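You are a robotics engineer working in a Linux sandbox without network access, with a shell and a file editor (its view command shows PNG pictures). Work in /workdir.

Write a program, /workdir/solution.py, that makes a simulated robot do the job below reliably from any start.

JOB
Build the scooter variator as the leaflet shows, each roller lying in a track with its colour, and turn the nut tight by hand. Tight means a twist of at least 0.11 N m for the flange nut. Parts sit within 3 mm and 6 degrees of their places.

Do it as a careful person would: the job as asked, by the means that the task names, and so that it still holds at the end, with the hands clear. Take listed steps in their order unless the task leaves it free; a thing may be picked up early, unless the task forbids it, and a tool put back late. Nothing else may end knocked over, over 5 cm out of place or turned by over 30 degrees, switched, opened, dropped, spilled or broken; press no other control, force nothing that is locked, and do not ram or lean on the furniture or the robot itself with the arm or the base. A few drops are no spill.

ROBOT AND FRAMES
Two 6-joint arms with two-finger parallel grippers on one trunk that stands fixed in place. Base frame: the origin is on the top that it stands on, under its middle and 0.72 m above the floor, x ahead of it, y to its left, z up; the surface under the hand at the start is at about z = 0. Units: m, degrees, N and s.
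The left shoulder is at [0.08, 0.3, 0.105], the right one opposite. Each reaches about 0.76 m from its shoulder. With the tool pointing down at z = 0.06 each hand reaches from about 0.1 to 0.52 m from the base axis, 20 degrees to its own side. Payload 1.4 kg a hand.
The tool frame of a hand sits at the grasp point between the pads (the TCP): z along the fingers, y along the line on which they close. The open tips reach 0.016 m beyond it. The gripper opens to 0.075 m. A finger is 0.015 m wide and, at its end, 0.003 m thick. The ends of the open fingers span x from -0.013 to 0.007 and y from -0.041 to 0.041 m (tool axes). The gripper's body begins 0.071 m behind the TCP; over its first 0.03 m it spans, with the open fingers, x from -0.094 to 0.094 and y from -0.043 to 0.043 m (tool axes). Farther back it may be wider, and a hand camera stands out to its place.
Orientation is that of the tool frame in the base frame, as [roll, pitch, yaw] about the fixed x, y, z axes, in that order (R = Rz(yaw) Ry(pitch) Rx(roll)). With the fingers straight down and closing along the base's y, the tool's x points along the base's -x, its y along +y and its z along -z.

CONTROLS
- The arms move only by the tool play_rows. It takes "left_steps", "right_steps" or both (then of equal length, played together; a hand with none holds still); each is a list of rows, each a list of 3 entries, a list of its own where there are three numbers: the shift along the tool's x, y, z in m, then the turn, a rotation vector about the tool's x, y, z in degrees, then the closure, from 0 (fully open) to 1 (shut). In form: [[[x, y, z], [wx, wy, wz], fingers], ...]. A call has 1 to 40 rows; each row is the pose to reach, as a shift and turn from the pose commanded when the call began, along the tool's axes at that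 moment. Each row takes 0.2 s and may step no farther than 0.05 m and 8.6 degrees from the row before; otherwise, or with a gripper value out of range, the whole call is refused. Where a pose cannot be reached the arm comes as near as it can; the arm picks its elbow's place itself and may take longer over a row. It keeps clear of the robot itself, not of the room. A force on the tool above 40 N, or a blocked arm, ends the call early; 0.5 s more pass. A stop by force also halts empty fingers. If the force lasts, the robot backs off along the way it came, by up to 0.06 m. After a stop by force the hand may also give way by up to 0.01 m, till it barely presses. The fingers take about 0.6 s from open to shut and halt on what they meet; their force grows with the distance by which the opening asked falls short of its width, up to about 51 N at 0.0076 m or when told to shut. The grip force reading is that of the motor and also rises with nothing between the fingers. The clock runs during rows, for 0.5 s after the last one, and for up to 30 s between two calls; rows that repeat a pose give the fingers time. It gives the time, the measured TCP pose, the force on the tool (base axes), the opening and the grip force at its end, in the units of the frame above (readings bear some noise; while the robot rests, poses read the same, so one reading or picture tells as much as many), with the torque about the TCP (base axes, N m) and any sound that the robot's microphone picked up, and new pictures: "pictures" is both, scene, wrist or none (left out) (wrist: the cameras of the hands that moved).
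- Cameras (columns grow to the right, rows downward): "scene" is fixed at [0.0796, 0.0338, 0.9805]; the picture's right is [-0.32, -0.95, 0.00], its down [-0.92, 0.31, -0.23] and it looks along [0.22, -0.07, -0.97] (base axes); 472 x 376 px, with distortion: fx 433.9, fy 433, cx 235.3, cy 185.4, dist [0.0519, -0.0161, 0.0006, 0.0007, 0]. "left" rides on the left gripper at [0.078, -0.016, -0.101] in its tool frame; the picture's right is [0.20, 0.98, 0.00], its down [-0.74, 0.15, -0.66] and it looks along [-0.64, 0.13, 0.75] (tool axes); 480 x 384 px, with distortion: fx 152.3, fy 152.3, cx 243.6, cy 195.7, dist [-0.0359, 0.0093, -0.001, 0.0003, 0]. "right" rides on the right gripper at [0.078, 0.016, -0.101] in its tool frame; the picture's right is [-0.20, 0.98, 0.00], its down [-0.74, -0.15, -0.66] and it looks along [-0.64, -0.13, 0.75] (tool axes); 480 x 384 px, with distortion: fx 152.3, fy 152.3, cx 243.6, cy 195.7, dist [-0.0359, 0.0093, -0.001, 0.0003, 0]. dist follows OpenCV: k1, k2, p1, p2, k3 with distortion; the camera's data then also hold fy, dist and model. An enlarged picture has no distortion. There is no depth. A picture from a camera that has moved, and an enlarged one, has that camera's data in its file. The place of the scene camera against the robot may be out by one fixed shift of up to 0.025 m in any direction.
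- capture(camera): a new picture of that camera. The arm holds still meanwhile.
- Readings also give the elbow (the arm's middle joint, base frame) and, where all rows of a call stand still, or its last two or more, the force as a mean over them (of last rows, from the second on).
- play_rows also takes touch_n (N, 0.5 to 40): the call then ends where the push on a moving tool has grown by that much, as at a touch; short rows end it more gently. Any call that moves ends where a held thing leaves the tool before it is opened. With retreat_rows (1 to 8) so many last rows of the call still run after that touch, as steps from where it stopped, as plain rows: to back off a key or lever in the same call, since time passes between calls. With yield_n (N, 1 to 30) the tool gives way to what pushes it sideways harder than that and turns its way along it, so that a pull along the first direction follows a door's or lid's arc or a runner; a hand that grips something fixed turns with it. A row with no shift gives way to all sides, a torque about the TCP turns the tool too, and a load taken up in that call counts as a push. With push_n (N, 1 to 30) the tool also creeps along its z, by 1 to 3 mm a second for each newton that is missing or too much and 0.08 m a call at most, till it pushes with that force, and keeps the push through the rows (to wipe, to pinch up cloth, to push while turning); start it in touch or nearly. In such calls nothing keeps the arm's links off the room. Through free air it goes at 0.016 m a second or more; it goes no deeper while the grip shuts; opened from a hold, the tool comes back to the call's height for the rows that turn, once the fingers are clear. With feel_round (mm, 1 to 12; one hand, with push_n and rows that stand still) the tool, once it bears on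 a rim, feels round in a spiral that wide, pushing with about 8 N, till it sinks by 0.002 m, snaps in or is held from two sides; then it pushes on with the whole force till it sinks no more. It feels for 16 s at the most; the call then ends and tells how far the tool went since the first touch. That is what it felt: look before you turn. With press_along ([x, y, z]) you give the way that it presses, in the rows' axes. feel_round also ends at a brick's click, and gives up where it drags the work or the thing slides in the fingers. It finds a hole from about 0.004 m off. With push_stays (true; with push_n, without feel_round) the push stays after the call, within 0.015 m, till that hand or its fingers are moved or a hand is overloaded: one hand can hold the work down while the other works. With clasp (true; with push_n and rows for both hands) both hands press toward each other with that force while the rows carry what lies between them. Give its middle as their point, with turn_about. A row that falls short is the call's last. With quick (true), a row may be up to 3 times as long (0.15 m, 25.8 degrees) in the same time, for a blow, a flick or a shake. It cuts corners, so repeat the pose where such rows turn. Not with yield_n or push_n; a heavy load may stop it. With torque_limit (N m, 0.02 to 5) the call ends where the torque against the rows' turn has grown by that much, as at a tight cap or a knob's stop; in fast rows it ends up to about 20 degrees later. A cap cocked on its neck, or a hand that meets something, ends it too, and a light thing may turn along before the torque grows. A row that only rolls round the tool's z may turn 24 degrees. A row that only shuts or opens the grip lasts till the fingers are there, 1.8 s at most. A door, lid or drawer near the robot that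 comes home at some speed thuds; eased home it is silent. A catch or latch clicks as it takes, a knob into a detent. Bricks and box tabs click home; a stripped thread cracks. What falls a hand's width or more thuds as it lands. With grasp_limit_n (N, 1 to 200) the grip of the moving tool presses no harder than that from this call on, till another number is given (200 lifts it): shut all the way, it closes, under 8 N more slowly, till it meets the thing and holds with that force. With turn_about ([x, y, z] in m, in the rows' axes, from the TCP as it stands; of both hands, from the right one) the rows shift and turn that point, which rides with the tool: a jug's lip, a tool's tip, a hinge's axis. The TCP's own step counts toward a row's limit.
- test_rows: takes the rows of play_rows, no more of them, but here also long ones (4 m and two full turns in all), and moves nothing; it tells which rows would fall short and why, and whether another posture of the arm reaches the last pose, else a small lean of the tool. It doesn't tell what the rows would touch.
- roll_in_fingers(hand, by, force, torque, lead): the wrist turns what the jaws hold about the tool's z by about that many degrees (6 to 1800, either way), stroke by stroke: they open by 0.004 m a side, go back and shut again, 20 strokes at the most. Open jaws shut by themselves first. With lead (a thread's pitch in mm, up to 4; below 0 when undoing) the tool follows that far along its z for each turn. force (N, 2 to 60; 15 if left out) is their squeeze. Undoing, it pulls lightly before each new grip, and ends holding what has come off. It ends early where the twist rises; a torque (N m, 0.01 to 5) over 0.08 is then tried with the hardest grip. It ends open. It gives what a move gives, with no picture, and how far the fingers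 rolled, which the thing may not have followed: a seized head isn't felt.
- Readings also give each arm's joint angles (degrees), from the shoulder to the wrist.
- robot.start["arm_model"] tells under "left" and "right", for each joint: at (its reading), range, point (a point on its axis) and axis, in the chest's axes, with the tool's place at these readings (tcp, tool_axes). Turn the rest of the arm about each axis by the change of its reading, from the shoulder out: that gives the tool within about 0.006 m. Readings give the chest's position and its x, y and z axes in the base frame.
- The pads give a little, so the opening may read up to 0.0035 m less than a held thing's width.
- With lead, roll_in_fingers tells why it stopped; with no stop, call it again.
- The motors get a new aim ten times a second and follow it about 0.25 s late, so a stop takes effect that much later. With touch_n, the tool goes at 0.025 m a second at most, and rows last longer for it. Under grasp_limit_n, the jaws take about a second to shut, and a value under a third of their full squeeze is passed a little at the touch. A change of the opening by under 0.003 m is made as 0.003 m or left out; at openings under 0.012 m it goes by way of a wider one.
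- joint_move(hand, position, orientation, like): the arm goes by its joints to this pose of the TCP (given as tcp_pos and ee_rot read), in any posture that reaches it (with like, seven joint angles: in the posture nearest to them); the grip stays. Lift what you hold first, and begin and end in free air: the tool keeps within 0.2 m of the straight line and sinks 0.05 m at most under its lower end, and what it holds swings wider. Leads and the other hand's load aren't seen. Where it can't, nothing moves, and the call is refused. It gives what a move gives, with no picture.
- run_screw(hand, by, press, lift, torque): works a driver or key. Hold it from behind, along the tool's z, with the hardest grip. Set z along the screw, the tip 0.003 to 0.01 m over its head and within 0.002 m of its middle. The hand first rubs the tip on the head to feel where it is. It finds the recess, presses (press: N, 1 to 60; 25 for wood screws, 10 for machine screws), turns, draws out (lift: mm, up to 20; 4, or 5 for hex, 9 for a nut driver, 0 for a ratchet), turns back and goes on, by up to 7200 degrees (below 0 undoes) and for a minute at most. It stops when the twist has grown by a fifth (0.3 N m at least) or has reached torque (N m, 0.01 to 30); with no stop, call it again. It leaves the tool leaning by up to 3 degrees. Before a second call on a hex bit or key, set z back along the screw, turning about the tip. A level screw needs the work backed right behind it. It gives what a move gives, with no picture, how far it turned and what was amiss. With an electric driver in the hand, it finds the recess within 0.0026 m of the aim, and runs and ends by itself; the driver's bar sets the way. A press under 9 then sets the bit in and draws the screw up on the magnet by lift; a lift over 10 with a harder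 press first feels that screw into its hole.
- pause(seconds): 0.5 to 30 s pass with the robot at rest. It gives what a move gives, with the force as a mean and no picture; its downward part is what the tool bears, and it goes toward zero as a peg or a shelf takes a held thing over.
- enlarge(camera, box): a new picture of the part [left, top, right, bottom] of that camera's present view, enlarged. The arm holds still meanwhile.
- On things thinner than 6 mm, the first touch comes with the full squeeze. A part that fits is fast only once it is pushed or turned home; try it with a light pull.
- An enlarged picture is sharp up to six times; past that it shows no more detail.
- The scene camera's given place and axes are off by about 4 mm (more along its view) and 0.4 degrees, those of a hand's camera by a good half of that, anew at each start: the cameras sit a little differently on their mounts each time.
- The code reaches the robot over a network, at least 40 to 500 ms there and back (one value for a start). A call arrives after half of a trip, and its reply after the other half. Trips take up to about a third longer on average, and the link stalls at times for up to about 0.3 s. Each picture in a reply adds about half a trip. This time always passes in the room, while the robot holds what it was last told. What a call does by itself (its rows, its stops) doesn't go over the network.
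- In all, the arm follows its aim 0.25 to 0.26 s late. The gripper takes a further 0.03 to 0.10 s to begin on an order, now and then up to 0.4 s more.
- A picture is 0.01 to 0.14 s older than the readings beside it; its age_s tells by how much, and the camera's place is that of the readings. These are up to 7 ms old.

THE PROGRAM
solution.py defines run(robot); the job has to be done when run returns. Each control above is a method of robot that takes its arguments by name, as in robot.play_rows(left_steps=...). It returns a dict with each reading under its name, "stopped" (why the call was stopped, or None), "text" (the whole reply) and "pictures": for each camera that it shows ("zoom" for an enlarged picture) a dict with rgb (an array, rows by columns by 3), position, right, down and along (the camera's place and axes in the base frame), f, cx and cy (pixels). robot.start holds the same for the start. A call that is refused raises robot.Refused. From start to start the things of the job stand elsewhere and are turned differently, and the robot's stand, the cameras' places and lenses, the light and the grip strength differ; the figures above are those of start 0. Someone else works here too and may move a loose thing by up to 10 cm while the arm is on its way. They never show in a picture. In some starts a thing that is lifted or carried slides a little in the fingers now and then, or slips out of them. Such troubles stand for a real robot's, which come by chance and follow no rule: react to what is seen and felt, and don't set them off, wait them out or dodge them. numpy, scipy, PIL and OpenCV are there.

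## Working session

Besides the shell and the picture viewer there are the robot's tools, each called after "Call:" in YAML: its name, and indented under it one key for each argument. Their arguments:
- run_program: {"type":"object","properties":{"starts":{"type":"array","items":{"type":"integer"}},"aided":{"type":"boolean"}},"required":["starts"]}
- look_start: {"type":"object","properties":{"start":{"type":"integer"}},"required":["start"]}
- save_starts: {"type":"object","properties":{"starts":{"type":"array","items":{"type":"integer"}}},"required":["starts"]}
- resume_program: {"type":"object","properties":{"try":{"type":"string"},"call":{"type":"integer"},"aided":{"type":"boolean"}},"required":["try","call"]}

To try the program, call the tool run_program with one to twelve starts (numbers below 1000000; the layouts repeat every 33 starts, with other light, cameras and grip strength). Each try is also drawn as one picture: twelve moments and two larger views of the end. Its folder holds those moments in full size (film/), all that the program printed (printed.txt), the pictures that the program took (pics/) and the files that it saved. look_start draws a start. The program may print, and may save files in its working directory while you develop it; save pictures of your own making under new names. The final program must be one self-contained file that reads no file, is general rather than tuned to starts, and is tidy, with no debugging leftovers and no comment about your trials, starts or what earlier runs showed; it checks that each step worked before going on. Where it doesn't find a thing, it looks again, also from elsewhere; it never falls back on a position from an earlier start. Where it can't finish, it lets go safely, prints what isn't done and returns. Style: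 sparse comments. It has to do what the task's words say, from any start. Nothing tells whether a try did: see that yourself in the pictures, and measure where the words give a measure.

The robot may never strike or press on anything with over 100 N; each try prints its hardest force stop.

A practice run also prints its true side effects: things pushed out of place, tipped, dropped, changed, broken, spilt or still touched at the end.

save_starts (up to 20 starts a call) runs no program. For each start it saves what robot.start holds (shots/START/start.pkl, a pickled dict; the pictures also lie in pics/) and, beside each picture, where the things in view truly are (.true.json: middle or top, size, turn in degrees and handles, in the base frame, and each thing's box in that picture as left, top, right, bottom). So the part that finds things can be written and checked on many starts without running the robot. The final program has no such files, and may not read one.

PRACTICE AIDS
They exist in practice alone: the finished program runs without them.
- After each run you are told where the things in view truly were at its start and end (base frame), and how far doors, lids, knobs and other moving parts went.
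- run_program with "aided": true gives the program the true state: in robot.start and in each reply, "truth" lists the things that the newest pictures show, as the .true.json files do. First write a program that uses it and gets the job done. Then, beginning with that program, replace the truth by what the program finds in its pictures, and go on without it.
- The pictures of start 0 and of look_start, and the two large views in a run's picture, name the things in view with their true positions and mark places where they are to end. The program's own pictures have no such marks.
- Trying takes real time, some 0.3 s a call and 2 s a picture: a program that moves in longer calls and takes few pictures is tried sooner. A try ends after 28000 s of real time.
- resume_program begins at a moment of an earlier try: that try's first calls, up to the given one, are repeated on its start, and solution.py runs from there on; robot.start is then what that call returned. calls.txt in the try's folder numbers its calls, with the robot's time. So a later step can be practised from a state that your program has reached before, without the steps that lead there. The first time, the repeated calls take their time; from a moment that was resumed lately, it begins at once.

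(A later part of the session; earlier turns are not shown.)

```bash
cd /workdir && cat src/50_survey.py
```

```text
# ---------------------------------------------------------------- finding things

CELL = 0.002
CHART_HEIGHT = 0.008
GRID = np.insert(np.mgrid[-0.16:0.8:CELL, -0.86:0.8:CELL].transpose(1, 2, 0), 2, CHART_HEIGHT, -1)


def tint(rgb):
    logs = np.log(rgb + 6)
    return np.stack([logs[..., 0] - logs[..., 1], logs[..., 2] - logs[..., 1]], -1)


def redness(rgb):
    return np.clip((tint(rgb)[..., 0] - 0.55) / 0.3, 0, 1)


def greenness(rgb):
    return np.clip((-tint(rgb).max(-1) - 0.22) / 0.2, 0, 1)


def brassiness(rgb):
    return np.clip((-tint(rgb)[..., 1] - 0.25) / 0.2, 0, 1) * (1 - greenness(rgb)) * (1 - redness(rgb))


def shows_colour(picture, kind, T):
    """Whether a roller at T has its colour; any other part passes."""
    rgb = picture.colours(apply(T, 0.85 * kind.shape.points))
    return kind not in ROLLERS or (redness if kind is RED else greenness)(rgb).mean() > 0.25


def blurred(image, sigma):
    return cv2.GaussianBlur(image.astype(np.float32), (0, 0), sigma / CELL)


class Chart:
    """A picture laid flat on the table, with how unlike the table each cell is.

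    It adds to the tally of the tints that its camera has seen; the commonest is the table's."""

    def __init__(self, picture, camera, tally):
        self.eye = camera[:3, 3]
        seen, steep = apply(inverse(camera), GRID), unit(self.eye - GRID)[..., 2] > 0.3
        self.valid = picture.inside(picture.project(seen)) & (seen[..., 2] > 0.03) & steep
        self.rgb = picture.colours(seen)
        tints, level = tint(self.rgb), np.log(self.rgb.mean(-1) + 6)
        middle = self.valid & (GRID[..., 0] > 0) & (GRID[..., 0] < 0.5) & (np.abs(GRID[..., 1]) < 0.6)
        coloured = tints[middle & (norm(tints) > 0.15)]
        tally += cv2.blur(np.histogram2d(*coloured.T, tally.shape, [(-1.5, 1.5)] * 2)[0], (3, 3))
        usual = (np.array(np.unravel_index(tally.argmax(), tally.shape)) + 0.5) * 3 / tally.shape - 1.5
        odd = np.clip((norm(tints - usual) / max(norm(usual), 0.3) - 0.35) / 0.35, 0, 1)
        table = self.valid * (1 - odd)
        darker = blurred(level * table, 0.02) / (blurred(table, 0.02) + 1e-6) - level
        self.odd = np.maximum(odd, np.clip((darker - 0.25) / 0.3, 0, 1))

    def spots(self, image, size, least):
        """Places where a blob of about that radius stands out, the clearest first."""
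        near, far = (blurred(image * self.valid, k * size) / (blurred(self.valid, k * size) + 1e-6) for k in (0.6, 1.6))
        response = (near - far) * self.valid
        peaks = (response > least) & (response >= cv2.dilate(response, np.ones((2 * int(size / CELL) + 1,) * 2)))
        return GRID[peaks][np.argsort(-response[peaks])]

    def table_around(self, spot, radius):
        """The share of a circle round the spot that shows bare table."""
        return 1 - np.nan_to_num(self.at(self.odd, spot + polygon(radius, 16, 0)), nan=0.5).mean()

    def at(self, image, points):
        """Values where the camera sees these points; NaN where it doesn't."""
        points = self.eye + (points - self.eye) * (CHART_HEIGHT - self.eye[2]) / (points[..., 2:] - self.eye[2])
        cells = np.round((points - GRID[0, 0]) / CELL).astype(int)
        i, j = (cells[..., k].clip(0, GRID.shape[k] - 1) for k in (0, 1))
        return np.where(self.valid[i, j], image[i, j], np.nan)


class Survey:
    """Finds the fixture, the leaflet and the loose parts, and keeps the calibration up to date."""

    def __init__(self, robot):
        self.calibration = Calibration()
        self.arms = [Arm(robot, side, self.calibration) for side in ("left", "right")]
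        self.scene = SceneCamera(robot, self.calibration)
        self.slot = self.calibration.enrol(np.array([0.05, 0.05, 0.3]))
        self.room, self.first_fixture, self.charts, self.wide = Room(self.arms), None, [], []
        self.dots, self.bare, self.absent = np.zeros(len(TRACKS)), np.zeros(GRID.shape[:2], bool), []
        self.active, self.goal, self.scene_placed = self.arms[0], pose(), False

    def fixture(self, state=None):
        x, y, yaw = (self.calibration.state if state is None else state)[self.slot]
        return self.first_fixture @ shift(x, y) @ turn(Z, yaw / DEG)

    def hidden(self, eye, points):
        """Which points lie behind something that is known, but for loose parts."""
        start = eye.camera()[:3, 3]
        rays = points[:, None] + np.linspace(0, 1, 150)[:, None] ** 2 * (start - points[:, None])
        solids = self.room.robot(eye) + self.room.things(loose=False)
        return np.min([s.distance(rays).min(1) for s in solids], 0) < 0.002

    def fixture_from(self, eye):
        """The calibration's model of the fixture as this camera sees it."""
        return lambda state: inverse(eye.camera(state)) @ self.fixture(state)

    def built_blockers(self, seen, but=None):
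        return [(part.kind.shape, seen @ part.pose, 0.7 * MM) for part in self.room.built if part.kind is not but]

    def spot_fixture(self, eye):
        """The fit of the fixture, wherever it stands in this camera's view, or None."""
        chart = Chart(eye.capture(), eye.camera(), eye.tints)
        spots = chart.spots(chart.odd, 0.07, 0.2)
        spots = np.array([eye.onto(spot, 0.025) for spot in spots if 0.1 < spot[0] < 0.6]).reshape(-1, 3)
        for spot in spots[~self.hidden(eye, spots)][:4]:
            picture = eye.zoom(spot, 0.13)
            for least in 0.3, 0.6:
                fit = eye.locate(picture, FIXTURE, [shift(*spot[:2]) @ spins(5)], 0.04, tries=6)
                dbg('spotted', eye.name, *([fit.share, fit.count, fit.place[:2, 3], heading(fit.place[:3, 0])] if fit else []))
                if not (fit and fit.share > least and fit.count > 500 * least):
                    break
                spot = fit.place[:3, 3]
            else:
                return fit
        return None

    def find_fixture(self):
        """Two views have to agree, as the fixture looks much alike when it is turned."""
        self.overview()
        self.room.fixture, places = None, []
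        for eye in (eye for eyes in ([self.scene], self.lookouts()) for eye in eyes):
            if fit := self.spot_fixture(eye):
                steps = [between(fit.place, place) for place in places]
                if any(norm(step[:3]) < 0.08 and norm(step[3:]) < 14 * DEG for step in steps):
                    self.first_fixture = self.room.fixture = fit.place
                    return
                places.append(fit.place)
        raise Trouble("the fixture was not found")

    def find_leaflet(self):
        """Sets the leaflet's lower edge and sides where paper meets table in all charts."""
        def rim(inset):
            up = turn(Y, LEAFLET_LEAN)[:3, 2]
            front = [y * Y + inset * (up if inset > 0 else X) for y in np.linspace(-0.2, 0.2, 14)]
            sides = [side * (0.21 - inset) * Y + s * up for side in (-1, 1) for s in np.linspace(0.01, 0.2, 7)]
            return np.array(front + sides)

        def scores(places, inset):
            T = pose(at=places * [1, 1, 0]) @ turn(Z, places[:, 2])
            paper, table = apply(T, rim(inset)), apply(T, rim(-inset))
            return sum(np.nansum(chart.at(chart.odd, paper) - chart.at(chart.odd, table), 1) for chart in self.charts)

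        best = np.array([0.52, 0, 0])
        coarse, fine = [(0.18, 0.012), (0.6, 0.012), (30, 3)], [(0.016, 0.002), (0.03, 0.003), (4, 1)]
        for inset, spans in (0.014, coarse), (0.005, fine):
            places = best + np.stack(np.meshgrid(*[np.arange(-a, a + b / 2, b) for a, b in spans]), -1).reshape(-1, 3)
            total = scores(places, inset)
            best = places[total > total.max() - 0.5]
            best = best[norm((best - best[0]) * [1, 1, 0]) < 0.03].mean(0)
        if total.max() > 10:
            self.room.leaflet = shift(*best[:2]) @ turn(Z, best[2])

    def missing(self):
        known = [part.kind for part in self.room.loose + self.room.built]
        return [kind for kind, count in STOCK.items() if known.count(kind) < count]

    @staticmethod
    def lying_at(eye, spot, kind, levels, tipped=True):
        """A part's poses in each of its lies, on tops of these heights, on the line of sight through a spot."""
        return [shift(*eye.onto(spot, level + apply(lie[0], kind.middle)[2])[:2], level) @ lie
                for level in levels for lie in kind.lies[:None if tipped else 1]]

    def identify(self, eye, picture, spot, kinds, levels, tipped=True):
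        """The part that shows best at a spot, or None."""
        best = 0, None
        for kind in kinds:
            lies = self.lying_at(eye, spot, kind, levels, tipped)
            fit = eye.locate(picture, kind.shape, lies, 0.008 + kind.radius / 2)
            if fit and fit.share > 0.5: dbg('ident', eye.name, kind.name, '%.2f' % fit.share, 'contrast %.2f' % picture.contrast(kind.shape, fit.pose), 'tilt', kind.tilt(fit.place).round(), apply(fit.place, kind.middle) * 1e3)
            if fit and fit.merit > best[0]:
                strict = 0.1 * (kind.tilt(fit.place) > 45)
                contrast = picture.contrast(kind.shape, fit.pose) + max(0, fit.share - 0.8)
                if fit.share > 0.56 + strict and contrast > (0.6 if kind is SLEEVE else 0.74) + strict:
                    best = fit.merit, Part(kind, fit.place)
        return best[1]

    def book(self, part):
        """Notes a part that was missing, unless a closer look has found none there."""
        rivals = self.room.loose + [other for other in self.absent if other.kind is part.kind]
        if part.kind in self.missing() and all(norm(part.middle() - other.middle()) > 0.011 for other in rivals):
            self.room.loose.append(part)
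            if part.kind in ROLLERS and abs(part.heights().min() - GROOVE) < 1 * MM:
                self.room.strips.append(Solid(part.pose, -19, -6.5, half=(22, 30)))

    def forget(self, part):
        """Strikes a part and what lies close to it off the books, to be looked for anew."""
        self.absent.append(part)
        self.room.loose = [other for other in self.room.loose if norm(other.middle() - part.middle()) > 0.08]
        self.room.strips = [strip for strip in self.room.strips if strip.distance(part.middle()) > 0.06]

    def find_parts(self, eye, chart, tipped):
        for image, size, kinds in [(redness(chart.rgb), 0.01, [RED]), (greenness(chart.rgb), 0.01, [GREEN]),
                                   (brassiness(chart.rgb), 0.045, [PLATE]),
                                   (chart.odd, 0.01, [SLEEVE, PIECE, SPACER, NUT])]:
            spots, misses = chart.spots(image, size, 0.255), 0
            distances = np.min([norm((spots - arm.base[:3, 3])[:, :2]) for arm in self.arms], 0)
            spots = spots[(distances < 0.58) & (spots[:, 0] > -0.04)]
            for spot in spots[~self.hidden(eye, spots)]:
                wanted = [kind for kind in kinds if kind in self.missing()]
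                if not wanted or misses >= 6:
                    break
                known = [s for part in self.room.loose for s in part.solids()] + self.room.strips * (len(kinds) > 1)
                ray = np.array([eye.onto(spot, z) for z in np.arange(0.002, 0.04, 0.004)])
                if any(s.distance(ray).min() < 0.004 for s in known) or chart.table_around(spot, size + 0.035) < 0.3:
                    continue
                clear = chart.table_around(spot, 1.8 * size) > 0.4
                level = GROOVE if kinds[0] in ROLLERS and not clear else 0
                picture = eye.zoom(spot, kinds[0].radius + 0.022)
                part = self.identify(eye, picture, spot, wanted, [level], tipped and (clear or level))
                misses += part is None
                if part:
                    self.book(part)

    def travel(self, arm, q):
        for other in self.arms:
            if other is not arm:
                self.park(other)
        self.active, self.goal = arm, arm.linkage().tool(q)
        arm.follow(self.room.route(arm, q))

    def reached(self, arm, q):
        """Travels if it can, and tells whether it did."""
        with suppress(Setback):
            self.travel(arm, q)
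            return True
        return False

    def park(self, arm):
        if np.abs(arm.aim - arm.rest).max() > 1:
            arm.follow(self.room.route(arm, arm.rest))
            arm.anchor()

    def overview(self):
        for arm in self.arms:
            self.park(arm)
        return self.scene

    def lookouts(self):
        """Brings the hand cameras to one place after another from which they overlook the table."""
        for swings in (-45, 0, -85, 55), (-20, -65, 25):
            for arm in self.arms[::-1]:
                for swing in swings:
                    if self.reached(arm, np.r_[swing * arm.outward, LOOKOUT, 0, 0]):
                        yield arm

    def fixture_fits(self, eye, picture):
        """Fits of the fixture from where it is expected and, while that is unsure, from other tilts too."""
        T, covariance = self.calibration.expect(self.fixture_from(eye))
        carry = adjoint(inverse(T))
        covariance = 4 * (covariance + carry @ eye.NOISE @ carry.T)
        blockers, reach = eye.blockers(), 1.5 * np.sqrt(np.trace(covariance[:3, :3]))
        tilts = zip((X, Y, Z), np.sqrt(covariance.diagonal()[3:]) / DEG / 2)
        starts = [T] + [T @ turn(axis, k * min(tilt, 4)) for axis, tilt in tilts for k in (-1, 1) if tilt > 0.8]
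        for _, start, _ in search(picture, FIXTURE, starts, reach, blockers + self.built_blockers(T)):
            for _ in range(5):
                fit = Fit([picture], FIXTURE, start, T, covariance, blockers + self.built_blockers(start), reach=7)
                if norm(between(start, fit.pose)[3:]) < 0.5 * DEG:
                    break
                start = fit.pose
            yield fit

    def sight_fixture(self, eye, picture):
        """The fixture's pose as this picture shows it, or None."""
        fit = max(self.fixture_fits(eye, picture), key=lambda fit: fit.merit, default=None)
        if not (fit and fit.share > 0.5 and fit.count > 40):
            return None
        self.calibration.learn(self.fixture_from(eye), fit, eye.NOISE)
        self.room.fixture = self.fixture()
        if not self.room.built:
            rgb = picture.colours(apply(fit.pose @ turn(Z, TRACKS), [[44 * MM, 0, 51 * MM]])[:, 0])
            self.dots += redness(rgb) - greenness(rgb)
        return eye.camera() @ fit.pose

    def viewpoints(self, arm, target, distances, down):
        """Postures on the near side from which the camera has the target that far down its picture."""
        linkage = arm.linkage()
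        turns = spins(20)[:, None, None] @ DOWN @ turn(Y, [-30, -15, 0, 15])[:, None] @ turn(X, [-20, 0, 20])
        sight = apply(linkage.mount, unit(np.array([0, down, 1])) * np.array(distances)[:, None])
        q = linkage.joints((shift(*target) @ turns.reshape(-1, 1, 4, 4) @ pose(at=-sight)).reshape(-1, 4, 4))
        q = q[leeway(q) > 6]
        tools = linkage.tool(q)
        q = q[(tools[:, 0, 3] < target[0] + 0.02) & (tools[:, 2, 3] > 0.09)]
        return q[self.room.gaps(arm, q, OPEN, parked=True).min(0) > 0.035] if len(q) else q

    def calibrate(self, arm):
        """Looks at the fixture from postures that differ as much as they can."""
        middle = apply(self.fixture(), 0.03 * Z)
        swing = np.clip(heading(middle - arm.base[:3, 3]), -85, 85)
        taken = [np.r_[swing, LOOKOUT, 0, 0]]
        for _ in range(7):
            if self.reached(arm, taken[-1]):
                self.sight_fixture(arm, arm.zoom(middle, 0.13 if len(taken) == 1 else 0.1))
                if len(taken) == 1:
                    self.wide.append((arm.capture(), arm, arm.q))
            q = self.viewpoints(arm, middle, [0.17, 0.22, 0.3, 0.38], 0.3)
            if not len(q):
                break
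            taken.append(q[norm((q[:, None] - taken) * [1, 1, 1, 1, 1, 0.5]).min(1).argmax()])

    def get_bearings(self):
        """Calibrates the arms on the fixture and reads the colours of its tracks; starts anew if they don't add up."""
        state, covariance = self.calibration.state, self.calibration.covariance
        for _ in range(3):
            self.calibration.state, self.calibration.covariance = state, covariance.copy()
            self.dots, self.wide = np.zeros(len(TRACKS)), []
            self.find_fixture()
            for arm in self.arms:
                self.calibrate(arm)
            dbg('bearings', self.dots, self.fixture()[:2, 3], heading(self.fixture()[:3, 0]))
            if (self.dots > 1.5).sum() == (self.dots < -1.5).sum() == 3:
                return
        raise Trouble("the colours of the tracks can't be told")

    def begin(self):
        for arm in self.arms:
            arm.anchor()
            arm.follow([self.room.raised(arm, arm.q, 0.02), np.r_[arm.q[0], LOOKOUT, 0, 0]])
            for swing in 0, -25, 25, -50:
                arm.follow([np.r_[swing * arm.outward, LOOKOUT, 0, 0]])
                if arm.measure_fingers():
                    break
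            else:
                raise Trouble(f"the {arm.name} camera doesn't show its fingers")
        self.get_bearings()
        for picture, arm, q in self.wide:
            self.charts.append(Chart(picture, arm.linkage().tool(q) @ arm.linkage().mount, arm.tints))
        self.find_leaflet()
        self.overview()
        self.scene_placed = self.place_scene() or any(self.place_scene() for _ in self.lookouts())
        self.look_over(tipped=False)
        self.look_further(tipped=False)

    def place_scene(self):
        """Learns where the scene camera is, unless the fixture is hidden from it."""
        middle, above = apply(self.fixture(), [0.03 * Z, (SHAFT_TOP + 0.005) * Z])
        if self.hidden(self.scene, above[None])[0]:
            return False
        return self.sight_fixture(self.scene, self.scene.zoom(middle, 0.13)) is not None

    def look_over(self, tipped=True):
        if self.scene_placed:
            self.look_round(self.overview(), tipped)

    def look_round(self, eye, tipped=True):
        """Forgets the parts whose places show bare table, and looks for all that are missing."""
        chart = Chart(eye.capture(), eye.camera(), eye.tints)
        bare = chart.valid & (chart.odd < 0.3)
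        if eye is self.scene:
            self.bare = np.where(chart.valid, bare, self.bare)
            self.room.loose = [part for part in self.room.loose if chart.table_around(part.middle(), 0.008) < 0.9]
        else:
            self.bare |= bare
        if self.room.leaflet is None:
            self.charts.append(chart)
            self.find_leaflet()
        self.find_parts(eye, chart, tipped)

    def look_further(self, tipped=True):
        eyes = self.lookouts()
        while self.missing() and (eye := next(eyes, None)):
            self.look_round(eye, tipped)
```

```bash
cd /workdir && ls runs | tail -5; ls runs/078* | head; grep -n "SETBACK\|table \|moved\|plan\|rummage\|NOT HOME\|seated" runs/078*/*608*/log.txt 2>/dev/null | tail -90
```

```text
076_start631
078_start608
078_start616
078_start619
078_start622
runs/078_start608:
calls.txt
ck
film
film.png
fits
log.txt
pics
printed.txt
solution.py
```

```bash
cd /workdir && grep -n "SETBACK\|^.*table \|moved\|plan\|rummage\|NOT HOME\|seated slide\|pick\|BLOCKED\|ident" runs/078_start608/log.txt | tail -100 | cut -c1-220; cat src/25_kinds.py; cat src/33_eye.py
```

```text
1645:   moved [ 0.95  0.26  0.   -0.    0.   -0.05] contrast 1.00 tilt 0.0 [359.42  31.8    6.  ]
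1646:pick nut left short 0.1 [ 0.82  0.09 -0.13 -0.41 -0.15 -0.2 ]
1647:fit 1243 nut share 0.94 n 110 moved [-1.47  0.03 -2.18  0.23 -0.01 -0.07]
1648:fit 1244 nut share 0.94 n 110 moved [-1.47  0.03 -2.18  0.23 -0.01 -0.07]
1649:fit 1245 nut share 0.91 n 107 moved [-1.93 -0.11 -3.34  0.3  -1.01 -0.02]
1651:fit 1246 nut share 0.91 n 107 moved [-1.24 -0.21 -2.34  0.24 -0.69 -0.14]
1652:fit 1247 nut share 0.91 n 107 moved [-1.24 -0.21 -2.34  0.24 -0.69 -0.14]
1653:fit 1248 nut share 0.91 n 107 moved [-1.24 -0.21 -2.34  0.24 -0.69 -0.14]
1656:fit 1249 nut share 0.89 n 104 moved [-1.08 -0.16 -1.47  0.31  0.23 -0.08]
1657:fit 1250 nut share 0.89 n 104 moved [-1.08 -0.16 -1.47  0.31  0.23 -0.08]
1658:fit 1251 nut share 0.88 n 103 moved [-1.08 -0.16 -1.47  0.31  0.23 -0.08]
1660:fit 1252 fixture share 0.83 n 482 moved [ 0.56 -0.01 -0.35 -0.08 -0.05  0.15]
1662:fit 1253 nut share 0.89 n 104 moved [-1.03 -0.18 -1.59  0.28 -0.07 -0.14]
1663:fit 1254 nut share 0.89 n 104 moved [-1.03 -0.18 -1.59  0.28 -0.07 -0.14]
1664:fit 1255 nut share 0.89 n 104 moved [-1.03 -0.18 -1.59  0.28 -0.07 -0.14]
1666:fit 1256 fixture share 0.82 n 452 moved [ 0.22  0.47 -0.47 -0.04  0.02  0.18]
1670:fit 1257 fixture share 0.80 n 485 moved [ 0.15 -0.16 -0.05 -0.06  0.05  0.11]
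1671:fit 1258 nut share 0.91 n 182 moved [ 0.17 -0.1   0.91 -0.14 -0.4  -0.04]
1672:fit 1259 nut share 0.91 n 182 moved [ 0.17 -0.09 -0.59 -0.14 -0.39 -0.04]
1673:fit 1260 nut share 0.62 n 125 moved [-0.28  0.57 -2.21  8.37  5.17 -0.34]
1676:fit 1261 fixture share 0.83 n 470 moved [ 0.54 -0.36 -0.43 -0.09 -0.01  0.1 ]
1677:fit 1262 nut share 0.91 n 181 moved [-0.15  0.07  1.24 -0.11 -0.32 -0.05]
1678:fit 1263 nut share 0.91 n 181 moved [-0.15  0.07 -0.26 -0.11 -0.32 -0.05]
1679:fit 1264 nut share 0.53 n 109 moved [-0.22 -0.13  2.72 -8.31 -4.03  0.67]
1682:fit 1265 fixture share 0.84 n 490 moved [ 0.81  0.74 -0.19  0.03 -0.14  0.19]
1683:fit 1266 nut share 0.86 n 177 moved [-0.1  -0.06  1.27  0.07 -0.16  0.04]
1684:fit 1267 nut share 0.51 n 108 moved [-0.02 -0.02  2.72  7.63 -4.8   0.68]
1685:fit 1268 nut share 0.55 n 111 moved [-0.61 -1.05 -1.47 -8.97  4.92 -0.29]
1688:fit 1269 fixture share 0.83 n 464 moved [-0.15 -0.22 -0.25  0.01  0.02  0.04]
1689:fit 1270 nut share 0.84 n 171 moved [ 0.09 -0.08  0.18  0.69 -0.15  0.85]
1690:fit 1271 nut share 0.87 n 177 moved [-0.08  0.01 -0.89  0.18 -0.15  0.8 ]
1691:fit 1272 nut share 0.52 n 108 moved [-0.34  0.13  2.94 -8.03 -4.67  1.33]
1694:fit 1273 fixture share 0.82 n 454 moved [-0.15 -0.41 -0.29 -0.03  0.05 -0.02]
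1695:fit 1274 nut share 0.84 n 172 moved [-0.04 -0.06  1.58  0.36  0.29  1.18]
1696:fit 1275 nut share 0.86 n 175 moved [-0.02  0.02  0.34  0.17 -0.32  1.37]
1697:fit 1276 nut share 0.80 n 163 moved [ 0.15 -0.04 -1.43  0.47 -0.64  1.63]
1700:fit 1277 fixture share 0.82 n 459 moved [-0.34 -0.49  0.01 -0.    0.06 -0.06]
1701:fit 1278 nut share 0.84 n 171 moved [-0.1  -0.01  1.22  0.27  0.31  0.38]
1702:fit 1279 nut share 0.86 n 175 moved [-0.13  0.06  0.06 -0.11 -0.18  0.48]
1703:fit 1280 nut share 0.57 n 115 moved [-0.51  0.66 -1.63  8.05  5.13  0.37]
1706:fit 1281 fixture share 0.83 n 461 moved [-0.   -0.07 -0.19 -0.07  0.01  0.04]
1707:fit 1282 nut share 0.88 n 178 moved [-0.09  0.    0.8   0.26  0.29  0.5 ]
1708:fit 1283 nut share 0.40 n 82 moved [ 0.69 -1.26 -1.04 -5.92 -1.7   1.04]
1709:fit 1284 nut share 0.87 n 178 moved [-0.12  0.08 -0.43  0.06 -0.14  0.6 ]
1712:fit 1285 fixture share 0.84 n 465 moved [-0.26 -0.09 -0.08 -0.06  0.06  0.  ]
1713:fit 1286 nut share 0.84 n 172 moved [-0.07 -0.05  0.35  0.32  0.37  0.6 ]
1714:fit 1287 nut share 0.87 n 178 moved [-0.08  0.04 -0.84  0.1  -0.22  0.77]
1715:fit 1288 nut share 0.51 n 105 moved [-0.11 -0.23  1.77 -7.58 -3.51  1.25]
1718:fit 1289 fixture share 0.84 n 459 moved [ 0.13 -0.8  -0.29 -0.08 -0.03 -0.05]
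1719:fit 1290 nut share 0.85 n 174 moved [-0.08  0.03  0.23  0.03 -0.1   0.56]
1720:fit 1291 nut share 0.83 n 169 moved [-0.03 -0.05  1.41  0.3   0.26  0.51]
1721:fit 1292 nut share 0.86 n 175 moved [-0.07  0.03 -1.29  0.06 -0.12  0.57]
1724:fit 1293 fixture share 0.84 n 460 moved [-0.44 -0.27 -0.07 -0.06  0.06 -0.07]
1725:fit 1294 nut share 0.85 n 174 moved [-0.07 -0.    1.03  0.27  0.18  0.68]
1726:fit 1295 nut share 0.88 n 179 moved [-0.09  0.06 -0.23  0.11 -0.23  0.8 ]
1727:fit 1296 nut share 0.55 n 111 moved [-0.51  0.64 -1.65  7.78  4.82  0.47]
1730:fit 1297 fixture share 0.81 n 443 moved [-0.56 -0.5  -0.27 -0.01  0.05 -0.03]
1731:fit 1298 nut share 0.85 n 173 moved [ 0.16 -0.12  0.13  0.77  0.07  1.01]
1732:fit 1299 nut share 0.49 n 101 moved [ 0.1  -0.33  1.1  -5.56 -2.76  1.46]
1733:fit 1300 nut share 0.84 n 171 moved [ 0.03  0.03 -0.79  0.3  -0.47  1.05]
1736:fit 1301 fixture share 0.84 n 463 moved [-0.16 -0.25 -0.24 -0.   -0.   -0.1 ]
1737:fit 1302 nut share 0.90 n 184 moved [-0.08  0.03 -0.98  0.02 -0.18  0.62]
1738:fit 1303 nut share 0.53 n 109 moved [-0.17 -0.18  1.83 -7.66 -3.45  1.04]
1739:fit 1304 nut share 0.87 n 178 moved [-0.05 -0.01  0.34  0.21  0.02  0.55]
1742:fit 1305 fixture share 0.83 n 448 moved [-0.28  0.14 -0.3   0.    0.01 -0.04]
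1743:fit 1306 nut share 0.88 n 179 moved [-0.06  0.02  0.06  0.01 -0.32  0.56]
1744:fit 1307 nut share 0.83 n 170 moved [ 0.02 -0.09  1.08  0.46  0.24  0.44]
1745:fit 1308 nut share 0.88 n 180 moved [-0.06  0.03 -1.42  0.   -0.34  0.57]
1748:fit 1309 fixture share 0.84 n 457 moved [-0.01 -0.05 -0.15 -0.04  0.06  0.01]
1749:fit 1310 nut share 0.85 n 173 moved [-0.07  0.06 -0.42  0.08 -0.13  0.14]
1750:fit 1311 nut share 0.84 n 172 moved [ 0.06 -0.07  0.53  0.6   0.27  0.11]
1751:fit 1312 nut share 0.56 n 113 moved [-0.45  0.62 -1.78  7.65  4.63 -0.23]
1754:fit 1313 fixture share 0.84 n 455 moved [-0.38 -0.22 -0.1  -0.03  0.02 -0.08]
1755:fit 1314 nut share 0.86 n 175 moved [ 0.   -0.09  0.23  0.54  0.42  0.41]
1756:fit 1315 nut share 0.88 n 180 moved [-0.11  0.05 -0.74  0.08 -0.14  0.49]
1757:fit 1316 nut share 0.50 n 101 moved [-0.4   0.23  2.04 -3.52 -1.26  0.91]
1760:fit 1317 fixture share 0.84 n 454 moved [-0.03 -0.11 -0.16 -0.   -0.    0.02]
1761:fit 1318 nut share 0.88 n 180 moved [-0.11  0.06  0.35 -0.04 -0.22  0.33]
1762:fit 1319 nut share 0.84 n 171 moved [-0.07 -0.01  1.53  0.28  0.24  0.23]
1763:fit 1320 nut share 0.87 n 178 moved [-0.08  0.06 -1.2   0.04 -0.26  0.36]
1766:fit 1321 fixture share 0.83 n 456 moved [-0.21 -0.32 -0.23 -0.    0.02 -0.01]
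1767:fit 1322 nut share 0.82 n 164 moved [-0.07 -0.05  1.    0.37  0.53  0.8 ]
1768:fit 1323 nut share 0.86 n 175 moved [-0.12  0.07 -0.07  0.07 -0.11  0.93]
1769:fit 1324 nut share 0.54 n 78 moved [-0.23  0.21 -0.54  6.31  5.14  0.49]
1772:fit 1325 fixture share 0.84 n 462 moved [-0.17 -0.48 -0.1  -0.09  0.01 -0.05]
1773:fit 1326 nut share 0.41 n 72 moved [ 0.08  0.25  0.81  3.09 -2.43 -0.51]
1774:fit 1327 nut share 0.85 n 142 moved [ 0.02 -0.13  0.29  0.53  0.74  0.74]
1775:fit 1328 nut share 0.88 n 175 moved [-0.13  0.09 -0.4  -0.07 -0.25  0.82]
1778:fit 1329 fixture share 0.84 n 459 moved [-0.23 -0.09  0.14 -0.   -0.   -0.03]
1779:fit 1330 nut share 0.88 n 147 moved [-0.19  0.02  1.87  0.33  0.58  0.14]
1780:fit 1331 nut share 0.87 n 146 moved [-0.23  0.07  0.54  0.25  0.45  0.16]
1781:fit 1332 nut share 0.85 n 144 moved [-0.25  0.13 -0.77  0.18  0.15  0.23]
1784:fit 1333 fixture share 0.82 n 441 moved [ 0.29  0.14 -0.34 -0.07  0.01  0.04]
1785:fit 1334 nut share 0.88 n 151 moved [-0.23  0.16  0.52 -0.13 -0.19  0.2 ]
1786:fit 1335 nut share 0.85 n 142 moved [-0.   -0.1   1.02  0.61  0.67  0.17]
1787:fit 1336 nut share 0.88 n 152 moved [-0.23  0.17 -0.97 -0.13 -0.2   0.2 ]
1793:fit 1337 fixture share 0.82 n 451 moved [-0.59 -0.12 -0.06 -0.03  0.05 -0.  ]
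1794:fit 1338 nut share 0.88 n 150 moved [-0.2   0.13  0.07 -0.07 -0.12  3.73]
1795:fit 1339 nut share 0.89 n 150 moved [-0.14 -0.02  1.1   0.13  0.61  3.58]
1796:fit 1340 nut share 0.88 n 151 moved [-0.18  0.16  0.07 -0.08 -0.12 -6.26]


# ---------------------------------------------------------------- the parts

TIP = np.array([1.2, 0, 16]) * MM
DOWN = turn(Y, 180)
PITCHES = np.arange(-40, 41, 10.0)


def flat(poses):
    return np.reshape(poses, (-1, 4, 4))


def spins(step, axis=Z, period=360):
    return turn(axis, np.arange(0, period, step))


def upright(z0, z1, radius=0.0, half=(0, 0)):
    return Solid(pose(), z0, z1, radius, half)


class Grip:
    """Tool poses in a part's frame at which the pads hold it across a width, given in mm."""

    def __init__(self, width, holds):
        self.width, self.holds = width * MM, flat(holds)


def from_above(width, floor, step):
    """Grasps on a part's axis, with the lowest corner of the fingertips at a height of floor mm."""
    heights = (floor + 5.3 * np.abs(np.sin(PITCHES * DEG))) * MM
    holds = [spins(step) @ shift(z=z) @ DOWN @ turn(Y, pitch) @ shift(*-TIP) for z, pitch in zip(heights, PITCHES)]
    return Grip(width, holds)


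def from_around(width, height, frames):
    """Grasps from all sides that close along the y of one of the frames."""
    approaches = flat(flat(frames)[:, None] @ spins(10, Y))
    return Grip(width, shift(z=height * MM) @ approaches[:, None] @ spins(180) @ shift(*2 * MM * Z - TIP))


class Kind:
    """A sort of part. Its frame has z up as it lies in the variator. Sizes are given in mm.

    Its first grip serves to fit it, the others to turn it over. It looks the same after each of its symmetries.
    Its lies are the ways it can rest on a top: a tilt, and the period in which its look repeats with the yaw.
    Coming down to its seat, it may first touch at mouth above it, and it is let go at drop above it."""

    def __init__(self, name, shape, solids, grips, symmetries, lies, mouth, drop=0.0, axis=0 * Z, ups=(Z,)):
        self.name, self.shape, self.solids, self.grips, self.symmetries = name, shape, solids, grips, flat(symmetries)
        self.mouth, self.drop, self.axis, self.ups = mouth * MM, drop * MM, axis, np.array(ups)
        self.rise = max(self.mouth - self.drop + 0.01, 0.02)
        self.middle = (shape.points.max(0) + shape.points.min(0)) / 2 * Z
        self.radius = norm(shape.points - self.middle).max()
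        self.lies = [self.standing(spins(10, Z, period or 1) @ tilt) for tilt, period in lies]

    def standing(self, T):
        """The poses, shifted so that the part touches z = 0 with its middle over the origin."""
        lowest = np.minimum(apply(T, self.shape.points)[..., 2].min(-1), T[..., 2, 3])
        return pose(at=-apply(T, self.middle[None])[..., 0, :] * [1, 1, 0] - lowest[..., None] * Z) @ T

    def tilt(self, T):
        """Degrees by which the part is off lying as it has to."""
        return np.arccos((T[..., 2, :3] @ self.ups.T).max(-1).clip(-1, 1)) / DEG


def roller(colour):
    by_faces = Grip(14, spins(180)[:, None] @ DOWN @ turn(Y, PITCHES) @ shift(*2 * MM * Z - TIP))
    grips = [by_faces, from_around(18, 0, spins(15, Y, 180) @ turn(Z, 90))]
    return Kind(colour + " roller", roller_shape(), [Solid(turn(X, 90), -7, 7, 9)], grips,
                spins(180)[:, None] @ turn(Y, np.arange(-80, 81, 10)), [(pose(), 180), (turn(X, 90), 0)],
                8.5, 3.5, Y, spins(5, Y)[:, :3, 2])


def ring(name, inner, outer, height, bevel, floor, mouth, drop, propped=()):
    grips = [from_above(2 * outer, floor, 15), from_around(2 * outer, height / 2, spins(15, Z, 180)),
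             from_around(height, height / 2, turn(X, 90))]
    return Kind(name, ring_shape(inner, outer, height, bevel), [upright(0, height, outer)], grips, spins(15),
                [(pose(), 0), (turn(Y, 90), 180), *propped], mouth, drop, Z, (Z, -Z))


SLEEVE = ring("sleeve", 7.18, 10.55, 39.2, 0.9, 28, 72, 4, [(turn(Y, 79), 360)])
RED, GREEN = roller("red"), roller("green")
PROPPED = flat(turn(Y, [10, 20, 30])[:, None] @ spins(30, Z, 120))
PLATE = Kind("ramp plate", plate_shape(), [upright(0, 3.4, 51), upright(0, 11, 14)], [from_above(28, 5, 15)],
             spins(120), [(pose(), 120)] + [(tilt, 360) for tilt in PROPPED], 33)
PIECE = Kind("slide piece", piece_shape(), [upright(0, 17, half=(7, 9))],
             [from_above(18, 9.5, 180), from_around(18, 9.5, pose()), from_around(14, 9.5, turn(Z, 90))], pose(),
             [(tilt, 360) for tilt in (*spins(90, Y), turn(X, 90), turn(X, -90))], 12.5)
SPACER = ring("spacer", 7.18, 12.98, 8, 0.35, 2, 22, 0)
NUT = Kind("nut", nut_shape(), [upright(0, 2.4, 12), upright(0, 12, 9)],
           [from_above(17, 5.4, 60), from_around(24, 1.5, spins(15, Z, 180))], spins(60),
           [(pose(), 60), (turn(X, 111), 360), (DOWN, 60)], 7.6)
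STOCK = {SLEEVE: 1, RED: 3, GREEN: 3, PLATE: 1, PIECE: 3, SPACER: 1, NUT: 1}
ROLLERS = RED, GREEN
GROOVE = 10.2 * MM
FIXTURE = fixture_shape()

TRACK_SEATS = turn(Z, TRACKS) @ shift(25 * MM, 0, 53 * MM)
SEATS = {SLEEVE: [shift(z=22.8 * MM)], PLATE: [turn(Z, FINS[0]) @ shift(z=62 * MM)], SPACER: [shift(z=73 * MM)],
         PIECE: turn(Z, FINS) @ shift(42.5 * MM, 0, 57.7 * MM), NUT: [shift(z=87.5 * MM)]}


class Part:
    def __init__(self, kind, T):
        self.kind, self.pose = kind, T

    def middle(self):
        return apply(self.pose, self.kind.middle)

    def heights(self):
        return apply(self.pose, self.kind.shape.points)[:, 2]

    def solids(self):
        return [solid.moved(self.pose) for solid in self.kind.solids]


# ---------------------------------------------------------------- cameras

class Eye:
    """A camera whose true pose the calibration learns."""
    NOISE = spread(0.35, 0.1)

    def __init__(self, robot, name, calibration):
        self.robot, self.name, self.calibration = robot, name, calibration
        self.lens = Picture(robot.start["pictures"][name])
        self.gains, self.tints = self.lens.balance(), np.zeros((60, 60))

    def blockers(self):
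        return []

    def capture(self):
        return Picture(self.robot.capture(camera=self.name)["pictures"][self.name], self.gains)

    def zoom(self, point, radius):
        seen, size = apply(inverse(self.camera()), point), self.lens.size
        half = size / 2 * np.clip(radius * norm(seen) / seen[2] ** 2 * self.lens.focal[1] / (size[1] / 2), 1 / 6, 1)
        centre = np.clip(self.lens.project(seen), half, size - half)
        box = np.round([centre - half, centre + half]).astype(int).ravel().tolist()
        return Picture(self.robot.enlarge(camera=self.name, box=box)["pictures"]["zoom"], self.gains)

    def onto(self, point, height):
        """Where the line of sight through a point meets that height."""
        eye = self.camera()[:3, 3]
        return eye + (point - eye) * (height - eye[2]) / (point[2] - eye[2])

    def doubt(self, T):
        """How unsure the camera's own pose makes a thing at T."""
        seen, covariance = self.calibration.expect(lambda state: inverse(self.camera(state)) @ T)
        carry = adjoint(inverse(seen))
        return covariance + carry @ self.NOISE @ carry.T

    def locate(self, picture, shape, groups, reach, tries=2, free=False):
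        """Fits a shape near the likeliest poses of each group; unless free, at their height and tilt.

        Gives the best fit, with its place in the base frame."""
        camera, blockers, middle = self.camera(), self.blockers(), shape.points.mean(0)
        slack = spread([10, 10, 6], 12) if free else spread([10, 10, 0.3], [0.3, 0.3, 10])

        def levelled(seen, start):
            T = camera @ seen
            rot = turn(Z, rotvec(T @ inverse(start))[2] / DEG) @ pose(start[:3, :3])
            return shift(*self.onto(apply(T, middle), apply(start, middle)[2]) - apply(rot, middle)) @ rot

        fits, found = [], []
        for poses in groups:
            found += search(picture, shape, inverse(camera) @ poses, reach, blockers)[:tries]
        for _, seen, start in found:
            start = camera @ start
            for _, seen, _ in search(picture, shape, [inverse(camera) @ levelled(seen, start)], reach / 2, blockers):
                T = levelled(seen, start)
                carry, seen = adjoint(pose(T[:3, :3].T)), inverse(camera) @ T
                fit = Fit([picture], shape, seen, seen, self.doubt(T) + carry @ slack @ carry.T, blockers)
                fit.place = camera @ fit.pose if free else levelled(fit.pose, start)
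                fits.append(fit)
        return max(fits, key=lambda fit: fit.merit, default=None)


class SceneCamera(Eye):
    NOISE = spread(1, 0.05)

    def __init__(self, robot, calibration):
        super().__init__(robot, "scene", calibration)
        self.slot = calibration.enrol(np.r_[[12 * MM] * 3, [0.4 * DEG] * 3])

    def camera(self, state=None):
        return self.lens.stated @ motion((self.calibration.state if state is None else state)[self.slot])
```

```bash
cd /workdir && grep -v "^fit " runs/078_start608/log.txt | grep -n "SETBACK\|^table \|moved\|^plan\|rummage\|NOT HOME\|seated slide\|^pick\|BLOCKED\|ident" | awk '/slide piece/{f=1} f' | cut -c1-200 | head -100
```

```text
13:ident scene slide piece 0.92 contrast 1.00 tilt 0.0 [368.84  84.01   8.5 ]
14:ident scene slide piece 0.93 contrast 1.00 tilt 0.0 [178.55  97.39   8.5 ]
15:ident scene slide piece 0.78 contrast 1.00 tilt 0.0 [348.49 321.22   8.5 ]
16:ident scene sleeve 0.62 contrast 0.79 tilt 0.0 [ 167.67 -179.67   19.6 ]
17:ident scene spacer 0.92 contrast 1.00 tilt 0.0 [488.38 205.1    4.  ]
18:ident right red roller 0.51 contrast 0.79 tilt 0.0 [  44.17 -483.96   19.15]
19:ident left red roller 0.70 contrast 1.00 tilt 0.0 [173.85 373.15  19.15]
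20:ident left red roller 0.85 contrast 1.00 tilt 0.0 [173.77 428.1   19.15]
21:ident left red roller 0.87 contrast 1.00 tilt 0.0 [173.69 483.07  19.15]
24:plan sleeve 2.3 left lean 10.0 tilt 0.0
25:table sleeve 0.84/89 0.84/75
26:   moved [ 0.14 -0.19  0.    0.   -0.   -0.  ] contrast 0.67 tilt 0.0 [ 167.81 -179.86   19.6 ]
27:table sleeve 0.85/88 0.85/75
28:   moved [-1.64 -0.63 -0.   -0.    0.   -0.  ] contrast 0.67 tilt 0.0 [ 166.17 -180.49   19.6 ]
29:pick sleeve left short -1.0 [-0.14 -0.08  0.99 -0.19 -0.16 -0.33]
43:plan red roller 1.4 left lean 0.0 tilt 0.0
44:table red roller 0.78/57 0.78/48
45:   moved [ 0.3   1.55  0.    0.   -0.   -0.06] contrast 1.00 tilt 0.0 [173.99 484.62  19.15]
46:table red roller 0.76/53 0.76/45
47:   moved [-0.39  0.13  0.   -0.   -0.    0.1 ] contrast 1.00 tilt 0.0 [173.6  484.76  19.15]
48:pick red roller left short -0.3 [ 0.23  0.18  0.33  0.19 -0.11  0.17]
60:plan red roller 1.7 left lean 0.0 tilt 0.0
61:table red roller 0.79/58 0.78/49
62:   moved [ 0.31  1.52 -0.   -0.   -0.   -0.01] contrast 1.00 tilt 0.0 [174.08 429.62  19.15]
63:table red roller 0.77/55 0.77/46
64:   moved [-0.18 -0.08 -0.   -0.    0.    0.2 ] contrast 1.00 tilt 0.0 [173.9  429.54  19.15]
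65:pick red roller left short 0.3 [-0.63  0.17 -0.29 -0.19 -0.34  0.26]
77:plan red roller 3.5 left lean 10.0 tilt 0.0
78:table red roller 0.79/59 0.79/50
79:   moved [-0.71  0.95  0.   -0.   -0.    0.01] contrast 1.00 tilt 0.0 [173.14 374.1   19.15]
80:table red roller 0.75/51 0.75/43
81:   moved [-0.02  0.18  0.    0.    0.    0.25] contrast 1.00 tilt 0.0 [173.12 374.28  19.15]
82:pick red roller left short -0.1 [ 0.61 -0.26  0.15  0.05 -0.09  0.2 ]
94:plan green roller 2.2 left lean 0.0 tilt 0.0
95:table green roller 0.79/58 0.79/49
96:   moved [ 0.19  1.05  0.    0.    0.   -0.22] contrast 1.00 tilt 0.0 [394.   393.45  19.15]
97:table green roller 0.80/60 0.80/51
98:   moved [-0.3   1.24 -0.   -0.   -0.    0.51] contrast 1.00 tilt 0.0 [393.93 394.72  19.15]
99:pick green roller left short 0.0 [-0.04  0.52 -0.03 -0.14 -0.4  -0.02]
111:plan green roller 2.2 left lean 0.0 tilt 0.0
112:table green roller 0.81/61 0.81/52
113:   moved [-0.35 -1.27 -0.   -0.    0.    0.59] contrast 1.00 tilt 0.0 [404.12 447.76  19.15]
114:table green roller 0.81/62 0.79/50
115:   moved [ 0.78 -0.85 -0.    0.    0.    0.22] contrast 1.00 tilt 0.0 [403.51 448.73  19.15]
116:pick green roller left short 0.2 [ 0.12 -0.13 -0.24 -0.13 -0.5   0.19]
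128:plan green roller 3.1 left lean 0.0 tilt 0.0
129:table green roller 0.81/66 0.83/56
130:   moved [-0.45 -2.54 -0.    0.   -0.    1.51] contrast 1.00 tilt 0.0 [414.34 503.24  19.15]
131:table green roller 0.76/54 0.76/46
132:   moved [ 1.29  0.08  0.   -0.    0.   -1.19] contrast 1.00 tilt 0.0 [413.05 503.36  19.15]
133:pick green roller left short -1.3 [ 0.21 -0.4   1.3   0.08 -0.14  0.08]
145:plan ramp plate 3.3 left lean 30.0 tilt 0.0
146:table ramp plate 0.81/168 0.81/143
147:   moved [-0.95  3.35  0.    0.    0.    0.06] contrast 0.92 tilt 0.0 [ 386.98 -132.19    7.15]
148:table ramp plate 0.77/138 0.76/117
149:   moved [-1.19 -0.57  0.    0.   -0.    0.02] contrast 0.94 tilt 0.0 [ 386.01 -133.1     7.15]
150:pick ramp plate left short -0.7 [ 0.86 -0.84  0.26 -0.18  0.08  0.14]
161:plan slide piece 1.4 left lean 0.0 tilt 0.0
162:table slide piece 0.88/78 0.88/66
163:   moved [-0.3  -0.55 -0.    0.   -0.    0.08] contrast 1.00 tilt 0.0 [179.07  97.74   8.5 ]
164:table slide piece 0.89/79 0.89/67
165:   moved [ 0.04  0.13 -0.    0.   -0.   -0.22] contrast 1.00 tilt 0.0 [178.98  97.65   8.5 ]
166:pick slide piece left short 0.3 [-0.37 -0.71 -0.27  0.18 -0.39 -0.04]
176:BLOCKED slide piece 0
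183:BLOCKED slide piece 0
190:seated slide piece 0.26 27 [-2.7  -0.4  -5.23 -0.75  1.53  0.03] [-39.8    0.4   52.47] tilt 1.7
191:seated slide piece 0.54 81 [-0.01  1.76  3.58  0.73  1.52  2.11] [-42.49  -1.76  61.28] tilt 1.7
192:seated slide piece 0.3 51 [-1.74 -0.58 10.28 -7.98 -0.82  5.53] [-40.76   0.58  67.98] tilt 8.0
193:seated slide piece 0.33 40 [-0.1   1.7   3.35  5.72 -0.69 -4.33] [-42.4   -1.7   61.05] tilt 5.8
194:SETBACK the slide piece doesn't show in its seat call 516 tip [277.58 243.54 161.06] fixture [285.31 202.45]
195:seated slide piece 0.29 50 [  1.25   2.02  23.28 -10.55  -2.57 -11.91] [20.12 38.9  80.98] tilt 10.8
196:seated slide piece 0.68 105 [-0.04  3.61  5.41  7.78  0.42  0.32] [-42.46  -3.61  63.11] tilt 7.8
197:NOT HOME
198:seated slide piece 0.24 21 [-1.59 -0.64 -5.96 -1.88 18.68  1.74] [ 19.9  -35.75  51.74] tilt 18.8
199:seated slide piece 0.26 25 [ 0.17  1.3  -3.37  2.61 -0.39  0.08] [20.21 37.61 54.33] tilt 2.6
200:seated slide piece 0.43 58 [ 2.75  5.36 19.11 -3.48  2.25 -2.06] [-45.25  -5.36  76.81] tilt 4.1
201:seated slide piece 0.36 28 [ 1.51  0.15 -6.7  -6.82 -1.88  0.6 ] [ 22.13 -38.04  51.  ] tilt 7.1
202:seated slide piece 0.27 41 [ 0.79  0.48  7.46  3.76 -6.24 -2.28] [21.23 37.73 65.16] tilt 7.3
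203:seated slide piece 0.18 17 [-1.05 -1.46 -4.45 -6.18  4.57 -8.04] [-41.45   1.46  53.25] tilt 7.7
204:seated slide piece 0.31 39 [-2.28 -0.59 -6.19 -0.16 -0.22  4.27] [ 19.59 -35.13  51.51] tilt 0.3
206:plan slide piece 2.0 left lean 8.0 tilt 8.0
207:table slide piece 0.59/20
208:   moved [ -32.14  -13.09  -52.66  116.93 -118.66    1.1 ] contrast 0.75 tilt 170.0 [276.64 204.79   0.9 ]
210:SETBACK the slide piece is out of reach call 547 tip [243.04 202.72 110.34] fixture [285.18 202.6 ]
211:seated slide piece 0.2 32 [ 0.76  1.77  2.89  3.   -2.17  3.29] [20.09 38.35 60.59] tilt 3.7
212:seated slide piece 0.67 112 [-0.    2.04  5.24 -1.05  0.16  0.5 ] [-42.5   -2.04  62.94] tilt 1.1
213:NOT HOME
214:seated slide piece 0.27 26 [-0.92 -0.18 -3.72 -1.25 11.81  4.11] [ 20.63 -36.1   53.98] tilt 11.9
215:seated slide piece 0.31 29 [ 0.02  0.95 -3.92  1.71  0.64  0.27] [20.44 37.3  53.78] tilt 1.8
216:seated slide piece 0.32 57 [ 1.01  0.6  10.45  1.91  0.58 -0.27] [-43.51  -0.6   68.15] tilt 2.0
217:seated slide piece 0.38 30 [ 1.33  0.32 -6.45 -6.07 -1.51  0.92] [ 22.19 -37.79  51.25] tilt 6.3
218:seated slide piece 0.25 21 [-1.39  1.04 -5.02 -0.69  8.51  7.72] [19.65 36.12 52.68] tilt 8.5
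219:seated slide piece 0.3 43 [  2.08   1.12   2.26   1.91 -11.98   2.6 ] [-44.58  -1.12  59.96] tilt 12.1
220:seated slide piece 0.28 34 [-2.35 -0.63 -5.9   0.05 -0.04  4.3 ] [ 19.53 -35.09  51.8 ] tilt 0.1
222:plan slide piece 3.2 left lean 1.0 tilt 1.0
223:table slide piece 0.55/12
224:   moved [ -14.43   -9.32  -48.27  126.43  -11.54 -118.94] contrast 0.85 tilt 93.0 [265.54 211.46  14.66]
226:SETBACK the slide piece is out of reach call 578 tip [243.02 198.84 110.25] fixture [285.24 202.7 ]
227:seated slide piece 0.29 51 [  1.58   1.98  22.53  -9.39  -2.36 -11.75] [20.32 39.16 80.23] tilt 9.7
228:seated slide piece 0.67 104 [-0.02  3.69  5.44  7.95  0.2   0.35] [-42.48  -3.69  63.14] tilt 7.9
```

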